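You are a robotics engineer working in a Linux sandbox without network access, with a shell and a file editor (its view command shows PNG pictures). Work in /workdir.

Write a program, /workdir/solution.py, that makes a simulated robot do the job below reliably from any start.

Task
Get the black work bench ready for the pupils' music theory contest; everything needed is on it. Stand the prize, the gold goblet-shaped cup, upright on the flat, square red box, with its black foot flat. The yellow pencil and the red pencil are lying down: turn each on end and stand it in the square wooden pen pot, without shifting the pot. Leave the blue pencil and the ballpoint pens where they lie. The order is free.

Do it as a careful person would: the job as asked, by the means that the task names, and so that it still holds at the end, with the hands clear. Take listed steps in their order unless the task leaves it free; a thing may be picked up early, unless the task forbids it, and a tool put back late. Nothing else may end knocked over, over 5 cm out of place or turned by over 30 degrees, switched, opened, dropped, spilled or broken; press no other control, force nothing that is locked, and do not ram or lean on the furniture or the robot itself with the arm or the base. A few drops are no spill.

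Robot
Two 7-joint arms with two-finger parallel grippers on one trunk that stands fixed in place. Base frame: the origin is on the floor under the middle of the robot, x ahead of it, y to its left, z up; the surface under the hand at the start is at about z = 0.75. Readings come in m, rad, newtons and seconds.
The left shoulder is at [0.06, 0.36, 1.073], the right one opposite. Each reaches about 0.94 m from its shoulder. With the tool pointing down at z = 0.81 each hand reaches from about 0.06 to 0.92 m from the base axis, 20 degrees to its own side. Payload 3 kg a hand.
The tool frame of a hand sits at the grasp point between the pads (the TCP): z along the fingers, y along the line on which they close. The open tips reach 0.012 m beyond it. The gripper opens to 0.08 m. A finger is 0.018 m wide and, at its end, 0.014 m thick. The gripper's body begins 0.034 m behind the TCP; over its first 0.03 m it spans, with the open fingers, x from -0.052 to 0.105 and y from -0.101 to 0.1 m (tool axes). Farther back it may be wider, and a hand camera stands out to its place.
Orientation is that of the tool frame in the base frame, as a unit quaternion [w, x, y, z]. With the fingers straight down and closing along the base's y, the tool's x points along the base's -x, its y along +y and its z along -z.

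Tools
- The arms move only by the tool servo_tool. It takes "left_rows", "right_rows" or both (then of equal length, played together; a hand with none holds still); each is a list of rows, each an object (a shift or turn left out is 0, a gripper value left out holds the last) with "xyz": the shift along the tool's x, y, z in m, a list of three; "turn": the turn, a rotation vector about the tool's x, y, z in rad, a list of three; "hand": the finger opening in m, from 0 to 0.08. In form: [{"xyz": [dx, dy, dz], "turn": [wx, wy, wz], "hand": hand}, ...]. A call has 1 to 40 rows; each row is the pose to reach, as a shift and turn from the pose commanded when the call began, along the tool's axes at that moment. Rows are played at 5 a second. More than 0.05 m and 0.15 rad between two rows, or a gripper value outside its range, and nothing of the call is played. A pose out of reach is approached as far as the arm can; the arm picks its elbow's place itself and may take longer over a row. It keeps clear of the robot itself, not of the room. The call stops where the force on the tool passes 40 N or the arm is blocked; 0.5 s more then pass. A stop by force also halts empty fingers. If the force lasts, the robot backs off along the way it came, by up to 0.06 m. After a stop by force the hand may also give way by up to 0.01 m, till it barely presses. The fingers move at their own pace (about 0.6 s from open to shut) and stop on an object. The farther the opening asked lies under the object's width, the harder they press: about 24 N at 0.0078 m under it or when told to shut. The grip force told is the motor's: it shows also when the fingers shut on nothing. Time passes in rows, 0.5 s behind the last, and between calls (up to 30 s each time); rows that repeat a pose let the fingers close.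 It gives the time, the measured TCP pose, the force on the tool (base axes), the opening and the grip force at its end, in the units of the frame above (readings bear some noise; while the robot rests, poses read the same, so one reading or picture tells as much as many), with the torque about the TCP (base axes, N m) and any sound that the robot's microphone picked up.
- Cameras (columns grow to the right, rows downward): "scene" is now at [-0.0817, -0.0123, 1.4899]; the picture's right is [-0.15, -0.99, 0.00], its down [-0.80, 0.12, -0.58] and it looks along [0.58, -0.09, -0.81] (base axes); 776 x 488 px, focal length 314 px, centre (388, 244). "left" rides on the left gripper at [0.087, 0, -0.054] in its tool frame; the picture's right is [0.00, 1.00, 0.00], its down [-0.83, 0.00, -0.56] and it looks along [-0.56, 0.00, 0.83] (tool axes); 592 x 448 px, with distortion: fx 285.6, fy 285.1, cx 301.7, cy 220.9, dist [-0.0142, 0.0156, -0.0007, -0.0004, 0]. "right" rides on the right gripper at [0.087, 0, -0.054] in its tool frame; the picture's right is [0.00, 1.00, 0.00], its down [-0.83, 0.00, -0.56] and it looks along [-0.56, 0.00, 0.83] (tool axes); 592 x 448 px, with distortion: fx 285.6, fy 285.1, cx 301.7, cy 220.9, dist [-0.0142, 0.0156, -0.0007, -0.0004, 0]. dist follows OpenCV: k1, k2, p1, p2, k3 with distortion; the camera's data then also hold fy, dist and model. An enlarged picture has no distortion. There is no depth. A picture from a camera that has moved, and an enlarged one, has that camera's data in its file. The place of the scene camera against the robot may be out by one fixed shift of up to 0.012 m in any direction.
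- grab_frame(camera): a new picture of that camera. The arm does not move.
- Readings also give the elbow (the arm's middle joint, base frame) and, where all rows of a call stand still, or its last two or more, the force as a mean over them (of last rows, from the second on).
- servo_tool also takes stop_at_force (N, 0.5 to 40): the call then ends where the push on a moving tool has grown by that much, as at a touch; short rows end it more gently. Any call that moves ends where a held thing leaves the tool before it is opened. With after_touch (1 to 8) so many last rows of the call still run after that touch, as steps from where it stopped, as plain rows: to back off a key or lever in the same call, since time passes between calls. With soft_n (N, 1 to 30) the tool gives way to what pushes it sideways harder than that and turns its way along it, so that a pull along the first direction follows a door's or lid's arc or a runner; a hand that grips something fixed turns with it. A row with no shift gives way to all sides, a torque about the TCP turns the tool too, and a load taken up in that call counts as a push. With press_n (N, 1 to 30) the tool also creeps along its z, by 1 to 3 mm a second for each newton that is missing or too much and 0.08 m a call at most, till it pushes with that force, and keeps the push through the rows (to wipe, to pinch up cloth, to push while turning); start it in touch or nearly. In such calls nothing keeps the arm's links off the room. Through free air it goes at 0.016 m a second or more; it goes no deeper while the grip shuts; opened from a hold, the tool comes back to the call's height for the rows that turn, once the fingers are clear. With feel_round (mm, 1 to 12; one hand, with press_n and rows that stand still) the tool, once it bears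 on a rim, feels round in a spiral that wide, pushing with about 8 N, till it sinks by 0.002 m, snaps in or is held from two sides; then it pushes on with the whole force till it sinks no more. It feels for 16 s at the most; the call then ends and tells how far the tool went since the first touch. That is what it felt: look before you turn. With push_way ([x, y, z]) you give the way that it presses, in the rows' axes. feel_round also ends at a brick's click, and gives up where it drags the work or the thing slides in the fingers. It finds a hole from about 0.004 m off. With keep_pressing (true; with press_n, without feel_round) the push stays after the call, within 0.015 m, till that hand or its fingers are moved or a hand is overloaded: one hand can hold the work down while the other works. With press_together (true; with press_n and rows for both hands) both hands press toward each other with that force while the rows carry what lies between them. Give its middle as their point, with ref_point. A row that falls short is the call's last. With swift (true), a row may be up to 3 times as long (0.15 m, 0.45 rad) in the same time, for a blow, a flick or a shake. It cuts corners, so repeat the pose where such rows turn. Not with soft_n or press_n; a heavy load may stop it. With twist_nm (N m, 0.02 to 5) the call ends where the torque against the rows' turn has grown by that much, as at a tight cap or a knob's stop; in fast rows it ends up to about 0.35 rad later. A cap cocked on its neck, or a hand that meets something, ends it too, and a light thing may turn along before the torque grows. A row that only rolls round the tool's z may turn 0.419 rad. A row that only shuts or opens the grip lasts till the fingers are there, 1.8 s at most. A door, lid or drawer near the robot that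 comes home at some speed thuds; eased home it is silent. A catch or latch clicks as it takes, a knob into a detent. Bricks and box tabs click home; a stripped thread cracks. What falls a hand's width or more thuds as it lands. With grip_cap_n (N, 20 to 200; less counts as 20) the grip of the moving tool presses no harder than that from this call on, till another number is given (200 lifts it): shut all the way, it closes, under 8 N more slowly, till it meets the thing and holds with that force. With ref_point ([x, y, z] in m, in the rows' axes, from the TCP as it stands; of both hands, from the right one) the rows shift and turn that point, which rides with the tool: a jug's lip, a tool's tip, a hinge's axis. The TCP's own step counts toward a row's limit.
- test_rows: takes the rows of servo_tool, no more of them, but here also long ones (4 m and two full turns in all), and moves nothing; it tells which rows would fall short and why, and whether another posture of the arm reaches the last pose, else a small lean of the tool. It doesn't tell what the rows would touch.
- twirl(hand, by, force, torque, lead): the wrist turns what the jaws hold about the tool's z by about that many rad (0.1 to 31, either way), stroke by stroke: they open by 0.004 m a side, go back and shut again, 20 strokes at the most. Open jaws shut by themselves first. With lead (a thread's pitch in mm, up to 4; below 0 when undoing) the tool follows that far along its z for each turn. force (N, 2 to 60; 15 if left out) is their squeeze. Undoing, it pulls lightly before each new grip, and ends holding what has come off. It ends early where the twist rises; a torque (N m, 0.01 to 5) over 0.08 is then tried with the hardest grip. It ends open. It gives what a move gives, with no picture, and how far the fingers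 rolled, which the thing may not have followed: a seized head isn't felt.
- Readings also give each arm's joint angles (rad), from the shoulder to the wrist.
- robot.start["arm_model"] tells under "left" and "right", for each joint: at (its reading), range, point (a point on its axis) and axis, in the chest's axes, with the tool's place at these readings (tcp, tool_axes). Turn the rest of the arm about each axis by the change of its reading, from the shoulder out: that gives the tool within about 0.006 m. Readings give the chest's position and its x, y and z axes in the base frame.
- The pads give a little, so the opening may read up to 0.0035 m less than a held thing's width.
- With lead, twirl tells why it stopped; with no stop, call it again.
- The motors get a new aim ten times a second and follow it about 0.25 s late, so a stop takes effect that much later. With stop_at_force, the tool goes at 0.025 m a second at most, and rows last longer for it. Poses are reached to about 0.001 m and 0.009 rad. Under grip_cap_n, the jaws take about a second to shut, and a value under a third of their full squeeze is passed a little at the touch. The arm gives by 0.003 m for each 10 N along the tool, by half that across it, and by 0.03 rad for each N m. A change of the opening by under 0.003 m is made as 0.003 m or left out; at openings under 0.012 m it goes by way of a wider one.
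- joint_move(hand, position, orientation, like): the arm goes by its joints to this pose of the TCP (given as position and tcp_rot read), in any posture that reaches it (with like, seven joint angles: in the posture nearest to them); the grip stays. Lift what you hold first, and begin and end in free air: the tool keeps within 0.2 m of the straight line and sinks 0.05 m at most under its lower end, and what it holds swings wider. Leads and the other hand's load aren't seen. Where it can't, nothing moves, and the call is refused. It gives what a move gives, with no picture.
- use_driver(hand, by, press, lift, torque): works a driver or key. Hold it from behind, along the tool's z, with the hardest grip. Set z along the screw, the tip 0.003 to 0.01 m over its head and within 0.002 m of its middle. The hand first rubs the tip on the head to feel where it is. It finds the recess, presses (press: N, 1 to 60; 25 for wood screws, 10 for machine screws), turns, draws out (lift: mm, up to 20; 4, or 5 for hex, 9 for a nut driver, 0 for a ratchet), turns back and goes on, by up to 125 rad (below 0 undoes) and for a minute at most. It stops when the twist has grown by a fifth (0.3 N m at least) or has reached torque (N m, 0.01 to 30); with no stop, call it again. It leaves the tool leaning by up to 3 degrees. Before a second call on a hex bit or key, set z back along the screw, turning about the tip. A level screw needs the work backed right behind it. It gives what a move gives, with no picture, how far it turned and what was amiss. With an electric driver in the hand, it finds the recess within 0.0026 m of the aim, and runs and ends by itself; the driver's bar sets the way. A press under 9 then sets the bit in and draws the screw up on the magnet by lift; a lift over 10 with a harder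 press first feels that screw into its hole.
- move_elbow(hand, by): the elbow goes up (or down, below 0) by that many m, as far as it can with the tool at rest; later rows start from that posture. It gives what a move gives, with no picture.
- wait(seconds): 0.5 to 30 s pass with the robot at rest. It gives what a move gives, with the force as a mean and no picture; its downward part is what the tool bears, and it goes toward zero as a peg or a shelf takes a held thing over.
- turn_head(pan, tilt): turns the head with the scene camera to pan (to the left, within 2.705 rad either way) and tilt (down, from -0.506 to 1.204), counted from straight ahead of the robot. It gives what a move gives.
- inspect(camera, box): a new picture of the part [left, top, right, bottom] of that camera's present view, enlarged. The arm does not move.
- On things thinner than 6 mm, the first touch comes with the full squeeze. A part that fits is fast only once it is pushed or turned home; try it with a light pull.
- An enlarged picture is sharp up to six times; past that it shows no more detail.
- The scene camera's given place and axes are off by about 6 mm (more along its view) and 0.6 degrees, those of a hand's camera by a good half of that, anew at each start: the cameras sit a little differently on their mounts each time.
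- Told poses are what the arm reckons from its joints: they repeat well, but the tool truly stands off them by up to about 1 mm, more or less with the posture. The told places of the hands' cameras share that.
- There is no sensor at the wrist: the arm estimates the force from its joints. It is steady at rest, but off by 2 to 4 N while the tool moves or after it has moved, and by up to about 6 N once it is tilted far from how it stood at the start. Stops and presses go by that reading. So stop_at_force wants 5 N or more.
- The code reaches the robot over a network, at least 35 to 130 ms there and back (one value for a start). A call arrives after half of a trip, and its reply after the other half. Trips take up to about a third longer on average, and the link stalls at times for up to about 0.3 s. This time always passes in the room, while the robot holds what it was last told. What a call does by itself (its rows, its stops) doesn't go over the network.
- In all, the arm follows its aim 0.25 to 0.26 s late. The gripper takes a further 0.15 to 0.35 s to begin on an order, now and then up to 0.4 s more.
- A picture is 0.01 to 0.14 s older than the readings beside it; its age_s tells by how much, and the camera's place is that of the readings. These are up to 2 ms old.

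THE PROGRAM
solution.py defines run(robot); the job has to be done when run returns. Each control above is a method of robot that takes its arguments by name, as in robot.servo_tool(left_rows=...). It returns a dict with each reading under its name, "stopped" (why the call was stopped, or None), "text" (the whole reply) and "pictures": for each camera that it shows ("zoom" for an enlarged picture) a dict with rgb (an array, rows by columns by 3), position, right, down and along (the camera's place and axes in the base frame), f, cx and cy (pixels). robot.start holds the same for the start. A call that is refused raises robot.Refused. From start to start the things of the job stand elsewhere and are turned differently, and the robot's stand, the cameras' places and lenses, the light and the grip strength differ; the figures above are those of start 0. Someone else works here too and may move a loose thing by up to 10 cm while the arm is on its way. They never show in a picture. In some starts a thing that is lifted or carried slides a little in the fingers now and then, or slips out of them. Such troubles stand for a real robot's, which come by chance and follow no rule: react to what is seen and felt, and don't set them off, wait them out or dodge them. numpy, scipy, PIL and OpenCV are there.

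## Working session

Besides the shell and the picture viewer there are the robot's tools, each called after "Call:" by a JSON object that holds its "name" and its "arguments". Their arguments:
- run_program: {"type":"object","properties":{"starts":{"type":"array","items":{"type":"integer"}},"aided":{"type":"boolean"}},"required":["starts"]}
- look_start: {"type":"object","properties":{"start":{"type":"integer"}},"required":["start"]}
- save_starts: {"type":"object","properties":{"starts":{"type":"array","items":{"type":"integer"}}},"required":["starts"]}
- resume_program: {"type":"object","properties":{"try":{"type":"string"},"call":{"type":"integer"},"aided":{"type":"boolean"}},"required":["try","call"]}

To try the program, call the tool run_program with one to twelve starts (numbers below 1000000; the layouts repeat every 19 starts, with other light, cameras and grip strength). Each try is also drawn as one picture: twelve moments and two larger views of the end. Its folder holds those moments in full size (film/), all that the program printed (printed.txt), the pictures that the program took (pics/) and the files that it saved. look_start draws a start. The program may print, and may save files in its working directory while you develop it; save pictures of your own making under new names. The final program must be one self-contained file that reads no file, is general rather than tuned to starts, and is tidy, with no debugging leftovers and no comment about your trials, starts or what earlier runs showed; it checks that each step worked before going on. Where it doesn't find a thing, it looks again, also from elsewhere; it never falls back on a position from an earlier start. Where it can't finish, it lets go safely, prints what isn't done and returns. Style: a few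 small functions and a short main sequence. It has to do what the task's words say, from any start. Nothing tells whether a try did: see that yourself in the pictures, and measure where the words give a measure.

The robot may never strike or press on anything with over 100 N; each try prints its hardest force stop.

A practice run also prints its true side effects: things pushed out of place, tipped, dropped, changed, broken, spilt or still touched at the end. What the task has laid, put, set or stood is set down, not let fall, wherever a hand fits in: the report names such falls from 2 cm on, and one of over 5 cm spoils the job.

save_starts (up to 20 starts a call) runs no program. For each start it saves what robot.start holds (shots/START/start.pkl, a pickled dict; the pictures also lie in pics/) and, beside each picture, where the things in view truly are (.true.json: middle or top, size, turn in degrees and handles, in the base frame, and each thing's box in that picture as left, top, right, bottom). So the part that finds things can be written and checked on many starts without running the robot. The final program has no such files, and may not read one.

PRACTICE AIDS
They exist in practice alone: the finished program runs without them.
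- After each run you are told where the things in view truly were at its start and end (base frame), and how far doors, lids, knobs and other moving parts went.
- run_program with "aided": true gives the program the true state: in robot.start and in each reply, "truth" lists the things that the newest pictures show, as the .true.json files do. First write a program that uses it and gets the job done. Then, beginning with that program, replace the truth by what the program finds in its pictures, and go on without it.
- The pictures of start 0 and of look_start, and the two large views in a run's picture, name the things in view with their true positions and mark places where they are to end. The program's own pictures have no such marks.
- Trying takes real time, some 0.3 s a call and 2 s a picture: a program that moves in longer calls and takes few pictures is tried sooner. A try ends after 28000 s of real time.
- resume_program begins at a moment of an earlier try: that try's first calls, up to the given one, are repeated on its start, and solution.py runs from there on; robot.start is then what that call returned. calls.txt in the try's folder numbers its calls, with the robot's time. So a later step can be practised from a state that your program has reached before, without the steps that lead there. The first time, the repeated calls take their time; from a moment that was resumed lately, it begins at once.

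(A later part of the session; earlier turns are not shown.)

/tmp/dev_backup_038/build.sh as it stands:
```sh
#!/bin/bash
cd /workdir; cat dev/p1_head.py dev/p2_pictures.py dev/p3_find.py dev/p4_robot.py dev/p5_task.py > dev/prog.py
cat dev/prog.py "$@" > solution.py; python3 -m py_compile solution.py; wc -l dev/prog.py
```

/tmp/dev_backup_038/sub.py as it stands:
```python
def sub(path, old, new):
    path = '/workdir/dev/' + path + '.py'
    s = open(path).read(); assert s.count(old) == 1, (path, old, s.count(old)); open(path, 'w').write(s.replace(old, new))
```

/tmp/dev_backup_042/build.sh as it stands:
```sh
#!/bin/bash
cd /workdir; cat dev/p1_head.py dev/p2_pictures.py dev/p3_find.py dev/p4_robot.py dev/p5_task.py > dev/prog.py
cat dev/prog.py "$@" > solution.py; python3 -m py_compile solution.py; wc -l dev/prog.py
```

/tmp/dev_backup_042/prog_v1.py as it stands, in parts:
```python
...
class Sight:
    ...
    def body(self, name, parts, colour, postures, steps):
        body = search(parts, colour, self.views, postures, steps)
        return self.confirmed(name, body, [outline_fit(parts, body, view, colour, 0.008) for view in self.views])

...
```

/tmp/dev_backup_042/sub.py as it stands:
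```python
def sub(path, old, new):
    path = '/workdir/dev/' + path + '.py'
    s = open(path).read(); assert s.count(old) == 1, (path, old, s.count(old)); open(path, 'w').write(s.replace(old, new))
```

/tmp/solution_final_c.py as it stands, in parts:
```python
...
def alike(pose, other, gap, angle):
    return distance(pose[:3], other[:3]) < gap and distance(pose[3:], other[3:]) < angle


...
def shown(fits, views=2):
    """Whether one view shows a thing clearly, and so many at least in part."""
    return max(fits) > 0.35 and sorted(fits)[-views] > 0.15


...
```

```bash
cd /workdir && python3 - <<'E'
import sys; sys.path.insert(0,'/workdir/dev')
from sub import sub
sub('p3_find','''    """The pot or the box, near where it was last seen or else anywhere."""
''','''    """The pot or the box, near where it was last seen or else anywhere.

    A slight change of place counts by half, and not at all where a single view shows it."""
''')
sub('p3_find','''        if shown(fits, views=1):
            return body
''','''        body[5] -= np.pi / 2 * round((body[5] - last[5]) / (np.pi / 2))
        if shown(fits, views=1):
            steadied = (body + last) / 2 if shown(fits) else last
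            return steadied if alike(body, last, 0.008, 0.2) else body
''')
E
dev/build.sh && diff /tmp/solution_final_c.py solution.py; awk 'length>120' solution.py | wc -l; python3 /tmp/re06.py | grep -E "pot"; cp solution.py /tmp/solution_final_d.py
```

```text
937 dev/prog.py
24a25
> PENCIL_FOOT, PENCIL_SLOPE = 0.026, 0.05  # along each side of the pot, from its middle
354c355,357
<     """The pot or the box, near where it was last seen or else anywhere."""
---
>     """The pot or the box, near where it was last seen or else anywhere.
> 
>     A slight change of place counts by half, and not at all where a single view shows it."""
356a360
>         body[5] -= np.pi / 2 * round((body[5] - last[5]) / (np.pi / 2))
358c362,363
<             return body
---
>             steadied = (body + last) / 2 if shown(fits) else last
>             return steadied if alike(body, last, 0.008, 0.2) else body
774,775c779,780
<         foot = pot[:3] + 0.026 * out + POT_WALL * UP
<         goal = bringing(arm, pose, ends, foot, UP + 0.05 * out, yaw - pose[3])
---
>         foot = pot[:3] + PENCIL_FOOT * out + POT_WALL * UP
>         goal = bringing(arm, pose, ends, foot, UP + PENCIL_SLOPE * out, yaw - pose[3])
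0
pot [0.5902 0.031  0.75   0.     0.     1.5706]
 pot [0.5901 0.0297 0.75   0.     0.     1.5741] [0.87, 0.75, 1.11]
 pot [0.5902 0.031  0.75   0.     0.     1.5706] [0.0, 0.76, 1.04]
```

Call:
{"name": "run_program", "arguments": {"starts": [90011,90012,90013,90014,90015,90016,90017,90018,90019,90020]}}

```text
start 90011: the program ran to its end; ended at 655 s after 322 calls; force stops 0; side effects: trophy tipped; picture: runs/045_start90011/film.png
truly, at the start (base frame, m): cup trophy middle [0.487, -0.071, 0.85], turned -84.0 degrees; medal box middle [0.483, -0.27, 0.767], turned 0.0 degrees; pencil middle [0.71, 0.152, 0.754], turned -6.0 degrees; pencil middle [0.71, 0.117, 0.754], turned -2.0 degrees; battery tester test key middle [0.663, -0.22, 0.774], slid to -0.0 (shut 0.0, open 0.003); pen pot middle [0.54, 0.03, 0.795], turned 0.0 degrees; air conditioner remote battery cover middle [0.654, -0.06, 0.78], turned to 0.0 degrees (shut 0.0, open 115.0); battery tester middle [0.698, -0.22, 0.761], turned -90.0 degrees; mobile phone home key middle [0.666, -0.357, 0.759], slid to -0.0 (shut 0.0, open 0.001); air conditioner remote timer key middle [0.702, -0.076, 0.774], slid to -0.0 (shut 0.0, open 0.003); air conditioner remote cooler key middle [0.702, -0.044, 0.774], slid to -0.0 (shut 0.0, open 0.003); air conditioner remote swing key middle [0.726, -0.076, 0.774], slid to -0.0 (shut 0.0, open 0.003); air conditioner remote warmer key middle [0.726, -0.044, 0.774], slid to -0.0 (shut 0.0, open 0.003); air conditioner remote middle [0.72, -0.06, 0.761], turned -90.0 degrees; air conditioner remote mode key middle [0.75, -0.076, 0.774], slid to -0.0 (shut 0.0, open 0.003); mobile phone middle [0.73, -0.35, 0.754], turned -84.0 degrees
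truly, at the end (base frame, m): cup trophy middle [0.466, -0.013, 0.784], turned -82.0 degrees; medal box middle [0.483, -0.27, 0.767], turned 0.0 degrees; pencil middle [0.569, 0.056, 0.835], turned 17.0 degrees; pencil middle [0.507, 0.063, 0.834], turned -42.0 degrees; mobile phone home key middle [0.666, -0.357, 0.759], slid to -0.0 (shut 0.0, open 0.001); label printer power key middle [0.674, -0.494, 0.776], slid to -0.0 (shut 0.0, open 0.003); label printer letter z key middle [0.699, -0.492, 0.776], slid to -0.0 (shut 0.0, open 0.003); label printer letter a key middle [0.717, -0.487, 0.776], slid to -0.0 (shut 0.0, open 0.003); battery tester test key middle [0.663, -0.22, 0.774], slid to -0.0 (shut 0.0, open 0.003); label printer letter q key middle [0.735, -0.482, 0.776], slid to -0.0 (shut 0.0, open 0.003); mobile phone middle [0.73, -0.35, 0.754], turned -84.0 degrees; label printer letter x key middle [0.699, -0.509, 0.776], slid to -0.0 (shut 0.0, open 0.003); label printer letter s key middle [0.717, -0.504, 0.776], slid to -0.0 (shut 0.0, open 0.003); label printer letter w key middle [0.735, -0.499, 0.776], slid to -0.0 (shut 0.0, open 0.003); label printer letter c key middle [0.699, -0.526, 0.776], slid to -0.0 (shut 0.0, open 0.003); label printer letter d key middle [0.717, -0.521, 0.776], slid to -0.0 (shut 0.0, open 0.003)
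truly, parts that move: battery tester test key slides from 0 (shut) to 3 (open) mm: -0 at the start, -0 to -0 on the way, -0 at the end; air conditioner remote battery cover turns from 0 (shut) to 115 (open) degrees: 0 at the start, 0 to 0 on the way, 0 at the end; mobile phone home key slides from 0 (shut) to 1 (open) mm: -0 at the start, -0 to -0 on the way, -0 at the end; air conditioner remote timer key slides from 0 (shut) to 3 (open) mm: -0 at the start, -0 to -0 on the way, -0 at the end; air conditioner remote cooler key slides from 0 (shut) to 3 (open) mm: -0 at the start, -0 to -0 on the way, -0 at the end; air conditioner remote swing key slides from 0 (shut) to 3 (open) mm: -0 at the start, -0 to -0 on the way, -0 at the end; air conditioner remote warmer key slides from 0 (shut) to 3 (open) mm: -0 at the start, -0 to -0 on the way, -0 at the end; air conditioner remote mode key slides from 0 (shut) to 3 (open) mm: -0 at the start, -0 to -0 on the way, -0 at the end
While placing the cup: stopped in row 5 (right hand): the held thing left the tool; the commanded pose is now the measured one
While placing the cup: the cup is not upright
While placing the cup: the cup is not upright
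While placing the cup: the cup is not upright
While placing the cup: the cup is not upright
While placing the cup: the cup is not upright
While placing the cup: the cup is not upright
While placing the cup: the cup is not upright
While placing the cup: the cup is not upright
While placing the cup: the cup is not upright
Not in place: the cup

start 90012: the program ran to its end; ended at 280 s after 164 calls; force stops 0; side effects: none; picture: runs/045_start90012/film.png
truly, at the start (base frame, m): cup trophy middle [0.447, 0.113, 0.85], turned 156.0 degrees; medal box middle [0.5, -0.151, 0.767], turned -124.0 degrees; pencil middle [0.76, 0.252, 0.754], turned -6.0 degrees; pencil middle [0.76, 0.217, 0.754], turned -2.0 degrees; battery tester test key middle [0.713, -0.12, 0.774], slid to -0.0 (shut 0.0, open 0.003); battery tester middle [0.748, -0.12, 0.761], turned -90.0 degrees; pen pot middle [0.59, 0.13, 0.795], turned 0.0 degrees; air conditioner remote battery cover middle [0.704, 0.04, 0.78], turned to 0.0 degrees (shut 0.0, open 115.0); battery tester bay spring middle [0.78, -0.095, 0.768], slid to -0.0 (shut 0.0, open 0.003); mobile phone home key middle [0.716, -0.257, 0.759], slid to -0.0 (shut 0.0, open 0.001); air conditioner remote timer key middle [0.752, 0.024, 0.774], slid to -0.0 (shut 0.0, open 0.003); air conditioner remote swing key middle [0.776, 0.024, 0.774], slid to -0.0 (shut 0.0, open 0.003); air conditioner remote cooler key middle [0.752, 0.056, 0.774], slid to -0.0 (shut 0.0, open 0.003); mobile phone middle [0.78, -0.25, 0.754], turned -84.0 degrees; air conditioner remote mode key middle [0.8, 0.024, 0.774], slid to -0.0 (shut 0.0, open 0.003); air conditioner remote warmer key middle [0.776, 0.056, 0.774], slid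 to -0.0 (shut 0.0, open 0.003)
truly, at the end (base frame, m): cup trophy middle [0.497, -0.15, 0.885], turned 156.0 degrees; medal box middle [0.5, -0.151, 0.767], turned -124.0 degrees; pencil middle [0.623, 0.163, 0.835], turned -138.0 degrees; pencil middle [0.557, 0.163, 0.835], turned -48.0 degrees; label printer power key middle [0.724, -0.394, 0.776], slid to -0.0 (shut 0.0, open 0.003); label printer letter z key middle [0.749, -0.392, 0.776], slid to -0.0 (shut 0.0, open 0.003); label printer letter x key middle [0.749, -0.409, 0.776], slid to -0.0 (shut 0.0, open 0.003); label printer clear key middle [0.724, -0.44, 0.776], slid to -0.0 (shut 0.0, open 0.003); label printer letter a key middle [0.767, -0.387, 0.776], slid to -0.0 (shut 0.0, open 0.003); label printer letter c key middle [0.749, -0.426, 0.776], slid to -0.0 (shut 0.0, open 0.003); label printer letter s key middle [0.767, -0.404, 0.776], slid to -0.0 (shut 0.0, open 0.003); label printer letter v key middle [0.749, -0.443, 0.776], slid to -0.0 (shut 0.0, open 0.003); label printer letter d key middle [0.767, -0.421, 0.776], slid to -0.0 (shut 0.0, open 0.003); label printer letter q key middle [0.785, -0.382, 0.776], slid to -0.0 (shut 0.0, open 0.003); label printer letter w key middle [0.785, -0.399, 0.776], slid to -0.0 (shut 0.0, open 0.003); label printer letter f key middle [0.767, -0.438, 0.776], slid to -0.0 (shut 0.0, open 0.003)
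truly, parts that move: battery tester test key slides from 0 (shut) to 3 (open) mm: -0 at the start, -0 to -0 on the way, -0 at the end; air conditioner remote battery cover turns from 0 (shut) to 115 (open) degrees: 0 at the start, 0 to 0 on the way, 0 at the end; battery tester bay spring slides from 0 (shut) to 3 (open) mm: -0 at the start, -0 to -0 on the way, -0 at the end; mobile phone home key slides from 0 (shut) to 1 (open) mm: -0 at the start, -0 to -0 on the way, -0 at the end; air conditioner remote timer key slides from 0 (shut) to 3 (open) mm: -0 at the start, -0 to -0 on the way, -0 at the end; air conditioner remote swing key slides from 0 (shut) to 3 (open) mm: -0 at the start, -0 to -0 on the way, -0 at the end; air conditioner remote cooler key slides from 0 (shut) to 3 (open) mm: -0 at the start, -0 to -0 on the way, -0 at the end; air conditioner remote mode key slides from 0 (shut) to 3 (open) mm: -0 at the start, -0 to -0 on the way, -0 at the end
While placing the red pencil: the planned grasp no longer fits the red pencil
All in place.

start 90013: the program ran to its end; ended at 216 s after 128 calls; force stops 0; side effects: none; picture: runs/045_start90013/film.png
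truly, at the start (base frame, m): cup trophy middle [0.533, 0.126, 0.85], turned -44.0 degrees; medal box middle [0.556, -0.116, 0.767], turned -71.0 degrees; pencil middle [0.81, 0.252, 0.754], turned -6.0 degrees; pencil middle [0.81, 0.217, 0.754], turned -2.0 degrees; battery tester test key middle [0.763, -0.12, 0.774], slid to -0.0 (shut 0.0, open 0.003); mobile phone home key middle [0.766, -0.257, 0.759], slid to -0.0 (shut 0.0, open 0.001); battery tester middle [0.798, -0.12, 0.761], turned -90.0 degrees; mobile phone middle [0.83, -0.25, 0.754], turned -84.0 degrees; battery tester bay spring middle [0.83, -0.095, 0.768], slid to -0.0 (shut 0.0, open 0.003); label printer power key middle [0.774, -0.394, 0.776], slid to -0.0 (shut 0.0, open 0.003); label printer letter z key middle [0.799, -0.392, 0.776], slid to -0.0 (shut 0.0, open 0.003); label printer letter a key middle [0.817, -0.387, 0.776], slid to -0.0 (shut 0.0, open 0.003); label printer letter x key middle [0.799, -0.409, 0.776], slid to -0.0 (shut 0.0, open 0.003); label printer letter q key middle [0.835, -0.382, 0.776], slid to -0.0 (shut 0.0, open 0.003); label printer letter s key middle [0.817, -0.404, 0.776], slid to -0.0 (shut 0.0, open 0.003); label printer clear key middle [0.774, -0.44, 0.776], slid to -0.0 (shut 0.0, open 0.003)
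truly, at the end (base frame, m): cup trophy middle [0.554, -0.115, 0.885], turned -44.0 degrees; medal box middle [0.556, -0.116, 0.767], turned -71.0 degrees; pencil middle [0.673, 0.163, 0.835], turned -123.0 degrees; pencil middle [0.607, 0.163, 0.835], turned -65.0 degrees; label printer power key middle [0.774, -0.394, 0.776], slid to -0.0 (shut 0.0, open 0.003); label printer clear key middle [0.774, -0.44, 0.776], slid to -0.0 (shut 0.0, open 0.003); label printer letter z key middle [0.799, -0.392, 0.776], slid to -0.0 (shut 0.0, open 0.003); label printer letter x key middle [0.799, -0.409, 0.776], slid to -0.0 (shut 0.0, open 0.003); label printer letter c key middle [0.799, -0.426, 0.776], slid to -0.0 (shut 0.0, open 0.003); label printer letter a key middle [0.817, -0.387, 0.776], slid to -0.0 (shut 0.0, open 0.003); label printer letter v key middle [0.799, -0.443, 0.776], slid to -0.0 (shut 0.0, open 0.003); label printer letter s key middle [0.817, -0.404, 0.776], slid to -0.0 (shut 0.0, open 0.003); label printer letter d key middle [0.817, -0.421, 0.776], slid to -0.0 (shut 0.0, open 0.003); label printer letter f key middle [0.817, -0.438, 0.776], slid to -0.0 (shut 0.0, open 0.003); label printer letter q key middle [0.835, -0.382, 0.776], slid to -0.0 (shut 0.0, open 0.003); label printer letter w key middle [0.835, -0.399, 0.776], slid to -0.0 (shut 0.0, open 0.003)
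truly, parts that move: battery tester test key slides from 0 (shut) to 3 (open) mm: -0 at the start, -0 to -0 on the way, -0 at the end; mobile phone home key slides from 0 (shut) to 1 (open) mm: -0 at the start, -0 to -0 on the way, -0 at the end; battery tester bay spring slides from 0 (shut) to 3 (open) mm: -0 at the start, -0 to -0 on the way, -0 at the end; label printer power key slides from 0 (shut) to 3 (open) mm: -0 at the start, -0 to -0 on the way, -0 at the end; label printer letter z key slides from 0 (shut) to 3 (open) mm: -0 at the start, -0 to -0 on the way, -0 at the end; label printer letter a key slides from 0 (shut) to 3 (open) mm: -0 at the start, -0 to -0 on the way, -0 at the end; label printer letter x key slides from 0 (shut) to 3 (open) mm: -0 at the start, -0 to -0 on the way, -0 at the end; label printer letter q key slides from 0 (shut) to 3 (open) mm: -0 at the start, -0 to -0 on the way, -0 at the end
All in place.

start 90014: the program ran to its end; ended at 213 s after 128 calls; force stops 0; side effects: none; picture: runs/045_start90014/film.png
truly, at the start (base frame, m): cup trophy middle [0.493, -0.056, 0.85], turned 22.0 degrees; medal box middle [0.52, -0.324, 0.767], turned -135.0 degrees; pencil middle [0.76, 0.202, 0.754], turned -6.0 degrees; pen pot top [0.59, 0.08, 0.755], turned 0.0 degrees; pencil middle [0.76, 0.167, 0.754], turned -2.0 degrees; pen pot middle [0.59, 0.08, 0.795], turned 0.0 degrees; pencil middle [0.76, 0.132, 0.754], turned 2.0 degrees; air conditioner remote battery cover middle [0.704, -0.01, 0.78], turned to 0.0 degrees (shut 0.0, open 115.0); battery tester test key middle [0.713, -0.17, 0.774], slid to -0.0 (shut 0.0, open 0.003); air conditioner remote cooler key middle [0.752,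 0.006, 0.774], slid to -0.0 (shut 0.0, open 0.003); air conditioner remote warmer key middle [0.776, 0.006, 0.774], slid to -0.0 (shut 0.0, open 0.003); air conditioner remote timer key middle [0.752, -0.026, 0.774], slid to -0.0 (shut 0.0, open 0.003); mobile phone home key middle [0.716, -0.307, 0.759], slid to -0.0 (shut 0.0, open 0.001); battery tester middle [0.748, -0.17, 0.761], turned -90.0 degrees; air conditioner remote power key middle [0.8, 0.006, 0.774], slid to -0.0 (shut 0.0, open 0.003); air conditioner remote middle [0.77, -0.01, 0.761], turned -90.0 degrees
truly, at the end (base frame, m): cup trophy middle [0.518, -0.323, 0.885], turned 22.0 degrees; medal box middle [0.52, -0.324, 0.767], turned -135.0 degrees; pencil middle [0.623, 0.11, 0.835], turned -165.0 degrees; pen pot top [0.59, 0.08, 0.755], turned 0.0 degrees; pencil middle [0.557, 0.113, 0.835], turned -52.0 degrees; label printer power key middle [0.724, -0.444, 0.776], slid to -0.0 (shut 0.0, open 0.003); label printer letter z key middle [0.749, -0.442, 0.776], slid to -0.0 (shut 0.0, open 0.003); label printer letter a key middle [0.767, -0.437, 0.776], slid to -0.0 (shut 0.0, open 0.003); mobile phone home key middle [0.716, -0.307, 0.759], slid to -0.0 (shut 0.0, open 0.001); label printer letter q key middle [0.785, -0.432, 0.776], slid to -0.0 (shut 0.0, open 0.003); label printer letter w key middle [0.785, -0.449, 0.776], slid to -0.0 (shut 0.0, open 0.003); mobile phone middle [0.78, -0.3, 0.754], turned -84.0 degrees; battery tester test key middle [0.713, -0.17, 0.774], slid to -0.0 (shut 0.0, open 0.003); label printer battery cover middle [0.851, -0.455, 0.782], turned to 0.0 degrees (shut 0.0, open 115.0); label printer print key middle [0.724, -0.565, 0.776], slid to -0.0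 (shut 0.0, open 0.003); label printer middle [0.812, -0.51, 0.771], turned -90.0 degrees
truly, parts that move: air conditioner remote battery cover turns from 0 (shut) to 115 (open) degrees: 0 at the start, 0 to 0 on the way, 0 at the end; battery tester test key slides from 0 (shut) to 3 (open) mm: -0 at the start, -0 to -0 on the way, -0 at the end; air conditioner remote cooler key slides from 0 (shut) to 3 (open) mm: -0 at the start, -0 to -0 on the way, -0 at the end; air conditioner remote warmer key slides from 0 (shut) to 3 (open) mm: -0 at the start, -0 to -0 on the way, -0 at the end; air conditioner remote timer key slides from 0 (shut) to 3 (open) mm: -0 at the start, -0 to -0 on the way, -0 at the end; mobile phone home key slides from 0 (shut) to 1 (open) mm: -0 at the start, -0 to -0 on the way, -0 at the end; air conditioner remote power key slides from 0 (shut) to 3 (open) mm: -0 at the start, -0 to -0 on the way, -0 at the end; air conditioner remote swing key slides from 0 (shut) to 3 (open) mm: -0 at the start, -0 to -0 on the way, -0 at the end
All in place.

start 90015: the program ran to its end; ended at 211 s after 129 calls; force stops 0; side effects: none; picture: runs/045_start90015/film.png
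truly, at the start (base frame, m): cup trophy middle [0.519, -0.112, 0.85], turned -153.0 degrees; medal box middle [0.64, -0.319, 0.767], turned -131.0 degrees; pencil middle [0.81, 0.152, 0.754], turned -6.0 degrees; pencil middle [0.81, 0.117, 0.754], turned -2.0 degrees; pen pot middle [0.64, 0.03, 0.795], turned 0.0 degrees; battery tester test key middle [0.763, -0.22, 0.774], slid to -0.0 (shut 0.0, open 0.003); air conditioner remote battery cover middle [0.754, -0.06, 0.78], turned to 0.0 degrees (shut 0.0, open 115.0); pencil middle [0.81, 0.082, 0.754], turned 2.0 degrees; battery tester middle [0.798, -0.22, 0.761], turned -90.0 degrees; air conditioner remote timer key middle [0.802, -0.076, 0.774], slid to -0.0 (shut 0.0, open 0.003); mobile phone home key middle [0.766, -0.357, 0.759], slid to -0.0 (shut 0.0, open 0.001); air conditioner remote cooler key middle [0.802, -0.044, 0.774], slid to -0.0 (shut 0.0, open 0.003); air conditioner remote swing key middle [0.826, -0.076, 0.774], slid to -0.0 (shut 0.0, open 0.003); air conditioner remote middle [0.82, -0.06, 0.761], turned -90.0 degrees; air conditioner remote warmer key middle [0.826, -0.044, 0.774], slid to -0.0 (shut 0.0, open 0.003); air conditioner remote mode key middle [0.85, -0.076, 0.774], slid to -0.0 (shut 0.0, open 0.003)
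truly, at the end (base frame, m): cup trophy middle [0.638, -0.319, 0.885], turned -153.0 degrees; medal box middle [0.64, -0.319, 0.767], turned -131.0 degrees; pencil middle [0.673, 0.063, 0.835], turned -135.0 degrees; pencil middle [0.609, 0.063, 0.835], turned -56.0 degrees; mobile phone home key middle [0.766, -0.357, 0.759], slid to -0.0 (shut 0.0, open 0.001); battery tester test key middle [0.763, -0.22, 0.774], slid to -0.0 (shut 0.0, open 0.003); mobile phone middle [0.83, -0.35, 0.754], turned -84.0 degrees; battery tester middle [0.798, -0.22, 0.761], turned -90.0 degrees; battery tester bay spring middle [0.83, -0.195, 0.768], slid to -0.0 (shut 0.0, open 0.003); headphones middle [0.672, 0.595, 0.77], turned 100.0 degrees; label printer battery cover middle [0.901, -0.505, 0.782], turned to 0.0 degrees (shut 0.0, open 115.0)
truly, parts that move: battery tester test key slides from 0 (shut) to 3 (open) mm: -0 at the start, -0 to -0 on the way, -0 at the end; air conditioner remote battery cover turns from 0 (shut) to 115 (open) degrees: 0 at the start, 0 to 0 on the way, 0 at the end; air conditioner remote timer key slides from 0 (shut) to 3 (open) mm: -0 at the start, -0 to -0 on the way, -0 at the end; mobile phone home key slides from 0 (shut) to 1 (open) mm: -0 at the start, -0 to -0 on the way, -0 at the end; air conditioner remote cooler key slides from 0 (shut) to 3 (open) mm: -0 at the start, -0 to -0 on the way, -0 at the end; air conditioner remote swing key slides from 0 (shut) to 3 (open) mm: -0 at the start, -0 to -0 on the way, -0 at the end; air conditioner remote warmer key slides from 0 (shut) to 3 (open) mm: -0 at the start, -0 to -0 on the way, -0 at the end; air conditioner remote mode key slides from 0 (shut) to 3 (open) mm: -0 at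 the start, -0 to -0 on the way, -0 at the end
All in place.

start 90016: the program ran to its end; ended at 219 s after 128 calls; force stops 0; side effects: none; picture: runs/045_start90016/film.png
truly, at the start (base frame, m): cup trophy middle [0.445, -0.027, 0.85], turned -118.0 degrees; medal box middle [0.462, -0.332, 0.767], turned 126.0 degrees; pencil middle [0.76, 0.202, 0.754], turned -6.0 degrees; pencil middle [0.76, 0.167, 0.754], turned -2.0 degrees; battery tester test key middle [0.713, -0.17, 0.774], slid to -0.0 (shut 0.0, open 0.003); battery tester middle [0.748, -0.17, 0.761], turned -90.0 degrees; mobile phone home key middle [0.716, -0.307, 0.759], slid to -0.0 (shut 0.0, open 0.001); battery tester bay spring middle [0.78, -0.145, 0.768], slid to -0.0 (shut 0.0, open 0.003); air conditioner remote battery cover middle [0.704, -0.01, 0.78], turned to 0.0 degrees (shut 0.0, open 115.0); pen pot middle [0.59, 0.08, 0.795], turned 0.0 degrees; air conditioner remote timer key middle [0.752, -0.026, 0.774], slid to -0.0 (shut 0.0, open 0.003); air conditioner remote swing key middle [0.776, -0.026, 0.774], slid to -0.0 (shut 0.0, open 0.003); mobile phone middle [0.78, -0.3, 0.754], turned -84.0 degrees; air conditioner remote cooler key middle [0.752, 0.006, 0.774], slid to -0.0 (shut 0.0, open 0.003); air conditioner remote mode key middle [0.8, -0.026, 0.774], slid to -0.0 (shut 0.0, open 0.003); air conditioner remote middle [0.77, -0.01, 0.761], turned -90.0 degrees
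truly, at the end (base frame, m): cup trophy middle [0.459, -0.331, 0.885], turned -118.0 degrees; medal box middle [0.462, -0.332, 0.767], turned 126.0 degrees; pencil middle [0.623, 0.113, 0.835], turned -138.0 degrees; pencil middle [0.557, 0.113, 0.835], turned -48.0 degrees; label printer power key middle [0.724, -0.444, 0.776], slid to -0.0 (shut 0.0, open 0.003); label printer letter z key middle [0.749, -0.442, 0.776], slid to -0.0 (shut 0.0, open 0.003); label printer letter a key middle [0.767, -0.437, 0.776], slid to -0.0 (shut 0.0, open 0.003); mobile phone home key middle [0.716, -0.307, 0.759], slid to -0.0 (shut 0.0, open 0.001); label printer letter s key middle [0.767, -0.454, 0.776], slid to -0.0 (shut 0.0, open 0.003); label printer letter q key middle [0.785, -0.432, 0.776], slid to -0.0 (shut 0.0, open 0.003); label printer clear key middle [0.724, -0.49, 0.776], slid to -0.0 (shut 0.0, open 0.003); label printer letter w key middle [0.785, -0.449, 0.776], slid to -0.0 (shut 0.0, open 0.003); mobile phone middle [0.78, -0.3, 0.754], turned -84.0 degrees; battery tester test key middle [0.713, -0.17, 0.774], slid to -0.0 (shut 0.0, open 0.003); label printer battery cover middle [0.851, -0.455, 0.782], turned to 0.0 degrees (shut 0.0, open 115.0); label printer print key middle [0.724, -0.565, 0.776], slid to -0.0 (shut 0.0, open 0.003)
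truly, parts that move: battery tester test key slides from 0 (shut) to 3 (open) mm: -0 at the start, -0 to -0 on the way, -0 at the end; mobile phone home key slides from 0 (shut) to 1 (open) mm: -0 at the start, -0 to -0 on the way, -0 at the end; battery tester bay spring slides from 0 (shut) to 3 (open) mm: -0 at the start, -0 to -0 on the way, -0 at the end; air conditioner remote battery cover turns from 0 (shut) to 115 (open) degrees: 0 at the start, 0 to 0 on the way, 0 at the end; air conditioner remote timer key slides from 0 (shut) to 3 (open) mm: -0 at the start, -0 to -0 on the way, -0 at the end; air conditioner remote swing key slides from 0 (shut) to 3 (open) mm: -0 at the start, -0 to -0 on the way, -0 at the end; air conditioner remote cooler key slides from 0 (shut) to 3 (open) mm: -0 at the start, -0 to -0 on the way, -0 at the end; air conditioner remote mode key slides from 0 (shut) to 3 (open) mm: -0 at the start, -0 to -0 on the way, -0 at the end
All in place.

start 90017: the program ran to its end; ended at 254 s after 162 calls; force stops 0; side effects: none; picture: runs/045_start90017/film.png
truly, at the start (base frame, m): cup trophy middle [0.669, -0.187, 0.85], turned 79.0 degrees; medal box middle [0.545, -0.221, 0.767], turned 151.0 degrees; pencil middle [0.81, 0.202, 0.754], turned -6.0 degrees; pen pot top [0.64, 0.08, 0.755], turned 0.0 degrees; pencil middle [0.81, 0.167, 0.754], turned -2.0 degrees; pen pot middle [0.64, 0.08, 0.795], turned 0.0 degrees; battery tester test key middle [0.763, -0.17, 0.774], slid to -0.0 (shut 0.0, open 0.003); pencil middle [0.81, 0.132, 0.754], turned 2.0 degrees; air conditioner remote battery cover middle [0.754, -0.01, 0.78], turned to 0.0 degrees (shut 0.0, open 115.0); mobile phone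 home key middle [0.766, -0.307, 0.759], slid to -0.0 (shut 0.0, open 0.001); battery tester middle [0.798, -0.17, 0.761], turned -90.0 degrees; air conditioner remote cooler key middle [0.802, 0.006, 0.774], slid to -0.0 (shut 0.0, open 0.003); air conditioner remote warmer key middle [0.826, 0.006, 0.774], slid to -0.0 (shut 0.0, open 0.003); air conditioner remote timer key middle [0.802, -0.026, 0.774], slid to -0.0 (shut 0.0, open 0.003); air conditioner remote power key middle [0.85, 0.006, 0.774], slid to -0.0 (shut 0.0, open 0.003)
truly, at the end (base frame, m): cup trophy middle [0.542, -0.221, 0.885], turned 79.0 degrees; medal box middle [0.545, -0.221, 0.767], turned 151.0 degrees; pencil middle [0.673, 0.113, 0.835], turned -128.0 degrees; pen pot top [0.64, 0.08, 0.755], turned 0.0 degrees; pencil middle [0.607, 0.113, 0.835], turned -54.0 degrees; label printer power key middle [0.774, -0.444, 0.776], slid to -0.0 (shut 0.0, open 0.003); label printer letter z key middle [0.799, -0.442, 0.776], slid to -0.0 (shut 0.0, open 0.003); mobile phone home key middle [0.766, -0.307, 0.759], slid to -0.0 (shut 0.0, open 0.001); label printer letter x key middle [0.799, -0.459, 0.776], slid to -0.0 (shut 0.0, open 0.003); label printer clear key middle [0.774, -0.49, 0.776], slid to -0.0 (shut 0.0, open 0.003); label printer letter a key middle [0.817, -0.437, 0.776], slid to -0.0 (shut 0.0, open 0.003); label printer letter c key middle [0.799, -0.476, 0.776], slid to -0.0 (shut 0.0, open 0.003); label printer letter s key middle [0.817, -0.454, 0.776], slid to -0.0 (shut 0.0, open 0.003); label printer letter q key middle [0.835, -0.432, 0.776], slid to -0.0 (shut 0.0, open 0.003); label printer letter d key middle [0.817, -0.471, 0.776], slid to -0.0 (shut 0.0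, open 0.003); label printer letter v key middle [0.799, -0.493, 0.776], slid to -0.0 (shut 0.0, open 0.003)
truly, parts that move: battery tester test key slides from 0 (shut) to 3 (open) mm: -0 at the start, -0 to -0 on the way, -0 at the end; air conditioner remote battery cover turns from 0 (shut) to 115 (open) degrees: 0 at the start, 0 to 0 on the way, 0 at the end; mobile phone home key slides from 0 (shut) to 1 (open) mm: -0 at the start, -0 to -0 on the way, -0 at the end; air conditioner remote cooler key slides from 0 (shut) to 3 (open) mm: -0 at the start, -0 to -0 on the way, -0 at the end; air conditioner remote warmer key slides from 0 (shut) to 3 (open) mm: -0 at the start, -0 to -0 on the way, -0 at the end; air conditioner remote timer key slides from 0 (shut) to 3 (open) mm: -0 at the start, -0 to -0 on the way, -0 at the end; air conditioner remote power key slides from 0 (shut) to 3 (open) mm: -0 at the start, -0 to -0 on the way, -0 at the end; label printer power key slides from 0 (shut) to 3 (open) mm: -0 at the start, -0 to -0 on the way, -0 at the end
While placing the red pencil: the red pencil is not seen in its place
All in place.

start 90018: the program ran to its end; ended at 643 s after 349 calls; force stops 0; side effects: none; picture: runs/045_start90018/film.png
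truly, at the start (base frame, m): cup trophy middle [0.509, -0.083, 0.85], turned 14.0 degrees; medal box middle [0.44, -0.295, 0.767], turned 75.0 degrees; pencil middle [0.76, 0.202, 0.754], turned -6.0 degrees; pencil middle [0.76, 0.167, 0.754], turned -2.0 degrees; battery tester test key middle [0.713, -0.17, 0.774], slid to -0.0 (shut 0.0, open 0.003); mobile phone home key middle [0.716, -0.307, 0.759], slid to -0.0 (shut 0.0, open 0.001); pen pot middle [0.59, 0.08, 0.795], turned 0.0 degrees; battery tester middle [0.748, -0.17, 0.761], turned -90.0 degrees; battery tester bay spring middle [0.78, -0.145, 0.768], slid to -0.0 (shut 0.0, open 0.003); mobile phone middle [0.78, -0.3, 0.754], turned -84.0 degrees; label printer power key middle [0.724, -0.444, 0.776], slid to -0.0 (shut 0.0, open 0.003); label printer letter z key middle [0.749, -0.442, 0.776], slid to -0.0 (shut 0.0, open 0.003); air conditioner remote battery cover middle [0.704, -0.01, 0.78], turned to 0.0 degrees (shut 0.0, open 115.0); label printer letter a key middle [0.767, -0.437, 0.776], slid to -0.0 (shut 0.0, open 0.003); label printer letter x key middle [0.749, -0.459, 0.776], slid to -0.0 (shut 0.0, open 0.003); label printer letter q key middle [0.785, -0.432, 0.776], slid to -0.0 (shut 0.0, open 0.003)
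truly, at the end (base frame, m): cup trophy middle [0.439, -0.296, 0.885], turned 13.0 degrees; medal box middle [0.44, -0.295, 0.767], turned 75.0 degrees; pencil middle [0.623, 0.112, 0.834], turned -126.0 degrees; pencil middle [0.557, 0.113, 0.835], turned -61.0 degrees; label printer power key middle [0.724, -0.444, 0.776], slid to -0.0 (shut 0.0, open 0.003); label printer letter z key middle [0.749, -0.442, 0.776], slid to -0.0 (shut 0.0, open 0.003); label printer letter a key middle [0.767, -0.437, 0.776], slid to -0.0 (shut 0.0, open 0.003); mobile phone home key middle [0.716, -0.307, 0.759], slid to -0.0 (shut 0.0, open 0.001); label printer letter q key middle [0.785, -0.432, 0.776], slid to -0.0 (shut 0.0, open 0.003); label printer clear key middle [0.724, -0.49, 0.776], slid to -0.0 (shut 0.0, open 0.003); label printer letter w key middle [0.785, -0.449, 0.776], slid to -0.0 (shut 0.0, open 0.003); mobile phone middle [0.78, -0.3, 0.754], turned -84.0 degrees; battery tester test key middle [0.713, -0.17, 0.774], slid to -0.0 (shut 0.0, open 0.003); label printer battery cover middle [0.851, -0.455, 0.782], turned to 0.0 degrees (shut 0.0, open 115.0); label printer print key middle [0.724, -0.565, 0.776], slid to -0.0 (shut 0.0, open 0.003); label printer middle [0.812, -0.51, 0.771], turned -90.0 degrees
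truly, parts that move: battery tester test key slides from 0 (shut) to 3 (open) mm: -0 at the start, -0 to -0 on the way, -0 at the end; mobile phone home key slides from 0 (shut) to 1 (open) mm: -0 at the start, -0 to -0 on the way, -0 at the end; battery tester bay spring slides from 0 (shut) to 3 (open) mm: -0 at the start, -0 to -0 on the way, -0 at the end; label printer power key slides from 0 (shut) to 3 (open) mm: -0 at the start, -0 to -0 on the way, -0 at the end; label printer letter z key slides from 0 (shut) to 3 (open) mm: -0 at the start, -0 to -0 on the way, -0 at the end; air conditioner remote battery cover turns from 0 (shut) to 115 (open) degrees: 0 at the start, 0 to 0 on the way, 0 at the end; label printer letter a key slides from 0 (shut) to 3 (open) mm: -0 at the start, -0 to -0 on the way, -0 at the end; label printer letter x key slides from 0 (shut) to 3 (open) mm: -0 at the start, -0 to -0 on the way, -0 at the end
While placing the red pencil: the planned grasp no longer fits the red pencil
While placing the red pencil: something is in the way of the left hand
While placing the red pencil: something is in the way of the left hand
While placing the red pencil: the left hand fell short
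While placing the red pencil: stopped in row 11 (left hand): the arm was blocked (forearm on something outside); the commanded pose is now the measured one
While placing the cup: the cup is not upright
All in place.

start 90019: the program ran to its end; ended at 204 s after 130 calls; force stops 0; side effects: none; picture: runs/045_start90019/film.png
truly, at the start (base frame, m): cup trophy middle [0.41, -0.208, 0.85], turned -38.0 degrees; medal box middle [0.57, -0.372, 0.767], turned 92.0 degrees; pencil middle [0.71, 0.202, 0.754], turned -6.0 degrees; pen pot top [0.54, 0.08, 0.755], turned 0.0 degrees; pencil middle [0.71, 0.167, 0.754], turned -2.0 degrees; battery tester test key middle [0.663, -0.17, 0.774], slid to -0.0 (shut 0.0, open 0.003); mobile phone home key middle [0.666, -0.307, 0.759], slid to -0.0 (shut 0.0, open 0.001); battery tester middle [0.698, -0.17, 0.761], turned -90.0 degrees; battery tester bay spring middle [0.73, -0.145, 0.768], slid to -0.0 (shut 0.0, open 0.003); mobile phone middle [0.73, -0.3, 0.754], turned -84.0 degrees; pen pot middle [0.54, 0.08, 0.795], turned 0.0 degrees; label printer power key middle [0.674, -0.444, 0.776], slid to -0.0 (shut 0.0, open 0.003); label printer letter z key middle [0.699, -0.442, 0.776], slid to -0.0 (shut 0.0, open 0.003); label printer letter a key middle [0.717, -0.437, 0.776], slid to -0.0 (shut 0.0, open 0.003); label printer letter q key middle [0.735, -0.432, 0.776], slid to -0.0 (shut 0.0, open 0.003); air conditioner remote battery cover middle [0.654, -0.01, 0.78], turned to 0.0 degrees (shut 0.0, open 115.0)
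truly, at the end (base frame, m): cup trophy middle [0.568, -0.371, 0.885], turned -38.0 degrees; medal box middle [0.57, -0.372, 0.767], turned 91.0 degrees; pencil middle [0.573, 0.113, 0.835], turned -129.0 degrees; pen pot top [0.54, 0.08, 0.755], turned 0.0 degrees; pencil middle [0.507, 0.113, 0.835], turned -39.0 degrees; label printer power key middle [0.674, -0.444, 0.776], slid to -0.0 (shut 0.0, open 0.003); label printer letter z key middle [0.699, -0.442, 0.776], slid to -0.0 (shut 0.0, open 0.003); label printer letter a key middle [0.717, -0.437, 0.776], slid to -0.0 (shut 0.0, open 0.003); label printer letter q key middle [0.735, -0.432, 0.776], slid to -0.0 (shut 0.0, open 0.003); label printer letter w key middle [0.735, -0.449, 0.776], slid to -0.0 (shut 0.0, open 0.003); mobile phone home key middle [0.666, -0.307, 0.759], slid to -0.0 (shut 0.0, open 0.001); label printer clear key middle [0.674, -0.49, 0.776], slid to -0.0 (shut 0.0, open 0.003); mobile phone middle [0.73, -0.3, 0.754], turned -84.0 degrees; label printer battery cover middle [0.801, -0.455, 0.782], turned to 0.0 degrees (shut 0.0, open 115.0); battery tester test key middle [0.663, -0.17, 0.774], slid to -0.0 (shut 0.0, open 0.003); label printer middle [0.762, -0.51, 0.771], turned -90.0 degrees
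truly, parts that move: battery tester test key slides from 0 (shut) to 3 (open) mm: -0 at the start, -0 to -0 on the way, -0 at the end; mobile phone home key slides from 0 (shut) to 1 (open) mm: -0 at the start, -0 to -0 on the way, -0 at the end; battery tester bay spring slides from 0 (shut) to 3 (open) mm: -0 at the start, -0 to -0 on the way, -0 at the end; label printer power key slides from 0 (shut) to 3 (open) mm: -0 at the start, -0 to -0 on the way, -0 at the end; label printer letter z key slides from 0 (shut) to 3 (open) mm: -0 at the start, -0 to -0 on the way, -0 at the end; label printer letter a key slides from 0 (shut) to 3 (open) mm: -0 at the start, -0 to -0 on the way, -0 at the end; label printer letter q key slides from 0 (shut) to 3 (open) mm: -0 at the start, -0 to -0 on the way, -0 at the end; air conditioner remote battery cover turns from 0 (shut) to 115 (open) degrees: 0 at the start, 0 to 0 on the way, 0 at the end
All in place.

start 90020: the program ran to its end; ended at 277 s after 168 calls; force stops 0; side effects: none; picture: runs/045_start90020/film.png
truly, at the start (base frame, m): cup trophy middle [0.684, -0.183, 0.85], turned 66.0 degrees; medal box middle [0.487, -0.197, 0.767], turned 179.0 degrees; pencil middle [0.81, 0.202, 0.754], turned -6.0 degrees; pencil middle [0.81, 0.167, 0.754], turned -2.0 degrees; pen pot middle [0.64, 0.08, 0.795], turned 0.0 degrees; battery tester test key middle [0.763, -0.17, 0.774], slid to -0.0 (shut 0.0, open 0.003); battery tester middle [0.798, -0.17, 0.761], turned -90.0 degrees; mobile phone home key middle [0.766, -0.307, 0.759], slid to -0.0 (shut 0.0, open 0.001); pencil middle [0.81, 0.132, 0.754], turned 2.0 degrees; air conditioner remote battery cover middle [0.754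, -0.01, 0.78], turned to 0.0 degrees (shut 0.0, open 115.0); mobile phone middle [0.83, -0.3, 0.754], turned -84.0 degrees; air conditioner remote timer key middle [0.802, -0.026, 0.774], slid to -0.0 (shut 0.0, open 0.003); air conditioner remote swing key middle [0.826, -0.026, 0.774], slid to -0.0 (shut 0.0, open 0.003); air conditioner remote cooler key middle [0.802, 0.006, 0.774], slid to -0.0 (shut 0.0, open 0.003); air conditioner remote mode key middle [0.85, -0.026, 0.774], slid to -0.0 (shut 0.0, open 0.003); label printer power key middle [0.774, -0.444, 0.776], slid to -0.0 (shut 0.0, open 0.003)
truly, at the end (base frame, m): cup trophy middle [0.485, -0.196, 0.885], turned 66.0 degrees; medal box middle [0.487, -0.197, 0.767], turned 179.0 degrees; pencil middle [0.607, 0.113, 0.835], turned -51.0 degrees; pencil middle [0.673, 0.113, 0.835], turned -128.0 degrees; label printer power key middle [0.774, -0.444, 0.776], slid to -0.0 (shut 0.0, open 0.003); label printer letter z key middle [0.799, -0.442, 0.776], slid to -0.0 (shut 0.0, open 0.003); mobile phone home key middle [0.766, -0.307, 0.759], slid to -0.0 (shut 0.0, open 0.001); label printer clear key middle [0.774, -0.49, 0.776], slid to -0.0 (shut 0.0, open 0.003); label printer letter a key middle [0.817, -0.437, 0.776], slid to -0.0 (shut 0.0, open 0.003); label printer letter q key middle [0.835, -0.432, 0.776], slid to -0.0 (shut 0.0, open 0.003); label printer letter w key middle [0.835, -0.449, 0.776], slid to -0.0 (shut 0.0, open 0.003); battery tester test key middle [0.763, -0.17, 0.774], slid to -0.0 (shut 0.0, open 0.003); mobile phone middle [0.83, -0.3, 0.754], turned -84.0 degrees; label printer print key middle [0.774, -0.565, 0.776], slid to -0.0 (shut 0.0, open 0.003); label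 printer battery cover middle [0.901, -0.455, 0.782], turned to 0.0 degrees (shut 0.0, open 115.0); battery tester middle [0.798, -0.17, 0.761], turned -90.0 degrees
truly, parts that move: battery tester test key slides from 0 (shut) to 3 (open) mm: -0 at the start, -0 to -0 on the way, -0 at the end; mobile phone home key slides from 0 (shut) to 1 (open) mm: -0 at the start, -0 to -0 on the way, -0 at the end; air conditioner remote battery cover turns from 0 (shut) to 115 (open) degrees: 0 at the start, 0 to 0 on the way, 0 at the end; air conditioner remote timer key slides from 0 (shut) to 3 (open) mm: -0 at the start, -0 to -0 on the way, -0 at the end; air conditioner remote swing key slides from 0 (shut) to 3 (open) mm: -0 at the start, -0 to -0 on the way, -0 at the end; air conditioner remote cooler key slides from 0 (shut) to 3 (open) mm: -0 at the start, -0 to -0 on the way, -0 at the end; air conditioner remote mode key slides from 0 (shut) to 3 (open) mm: -0 at the start, -0 to -0 on the way, -0 at the end; label printer power key slides from 0 (shut) to 3 (open) mm: -0 at the start, -0 to -0 on the way, -0 at the end
While placing the yellow pencil: the planned grasp no longer fits the yellow pencil
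All in place.
```

```bash
cd /workdir; cmp solution.py /tmp/solution_final_d.py && echo clean; sed -n 24,52p runs/045_start90011/calls.txt; ls runs/045_start90011/pics | sed -n 1,90p | grep png | tr '\n' ' '
```

```text
clean
24 42.4 s inspect
25 56.1 s servo_tool
26 59.9 s servo_tool
27 60.0 s inspect
28 60.1 s inspect
29 60.3 s inspect
30 61.9 s servo_tool
31 64.8 s servo_tool
32 64.8 s inspect
33 65.0 s inspect
34 65.2 s inspect
35 67.0 s servo_tool
36 68.2 s servo_tool
37 70.2 s servo_tool
38 71.9 s servo_tool
39 73.3 s servo_tool
40 75.8 s joint_move
41 77.8 s servo_tool
42 81.1 s joint_move
43 82.3 s servo_tool
44 85.9 s servo_tool
45 86.0 s inspect
46 89.6 s servo_tool
47 89.7 s inspect
48 93.3 s servo_tool
49 93.4 s inspect
50 96.9 s servo_tool
51 97.0 s inspect
52 100.7 s servo_tool
000_left.png 000_right.png 000_scene.png 011_zoom.png 014_zoom.png 016_zoom.png 019_zoom.png 021_zoom.png 024_zoom.png 026_zoom.png 029_zoom.png 030_zoom.png 034_zoom.png 035_zoom.png 036_zoom.png 040_zoom.png 041_zoom.png 042_zoom.png 056_zoom.png 059_zoom.png 061_zoom.png 064_zoom.png 066_zoom.png 069_zoom.png 071_zoom.png 074_zoom.png 075_zoom.png 083_zoom.png 084_zoom.png 086_zoom.png 088_zoom.png 089_zoom.png 090_zoom.png 099_zoom.png 100_zoom.png 101_zoom.png 117_zoom.png 118_zoom.png 119_zoom.png 126_zoom.png 127_zoom.png 128_zoom.png 132_zoom.png 133_zoom.png 134_zoom.png 
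```

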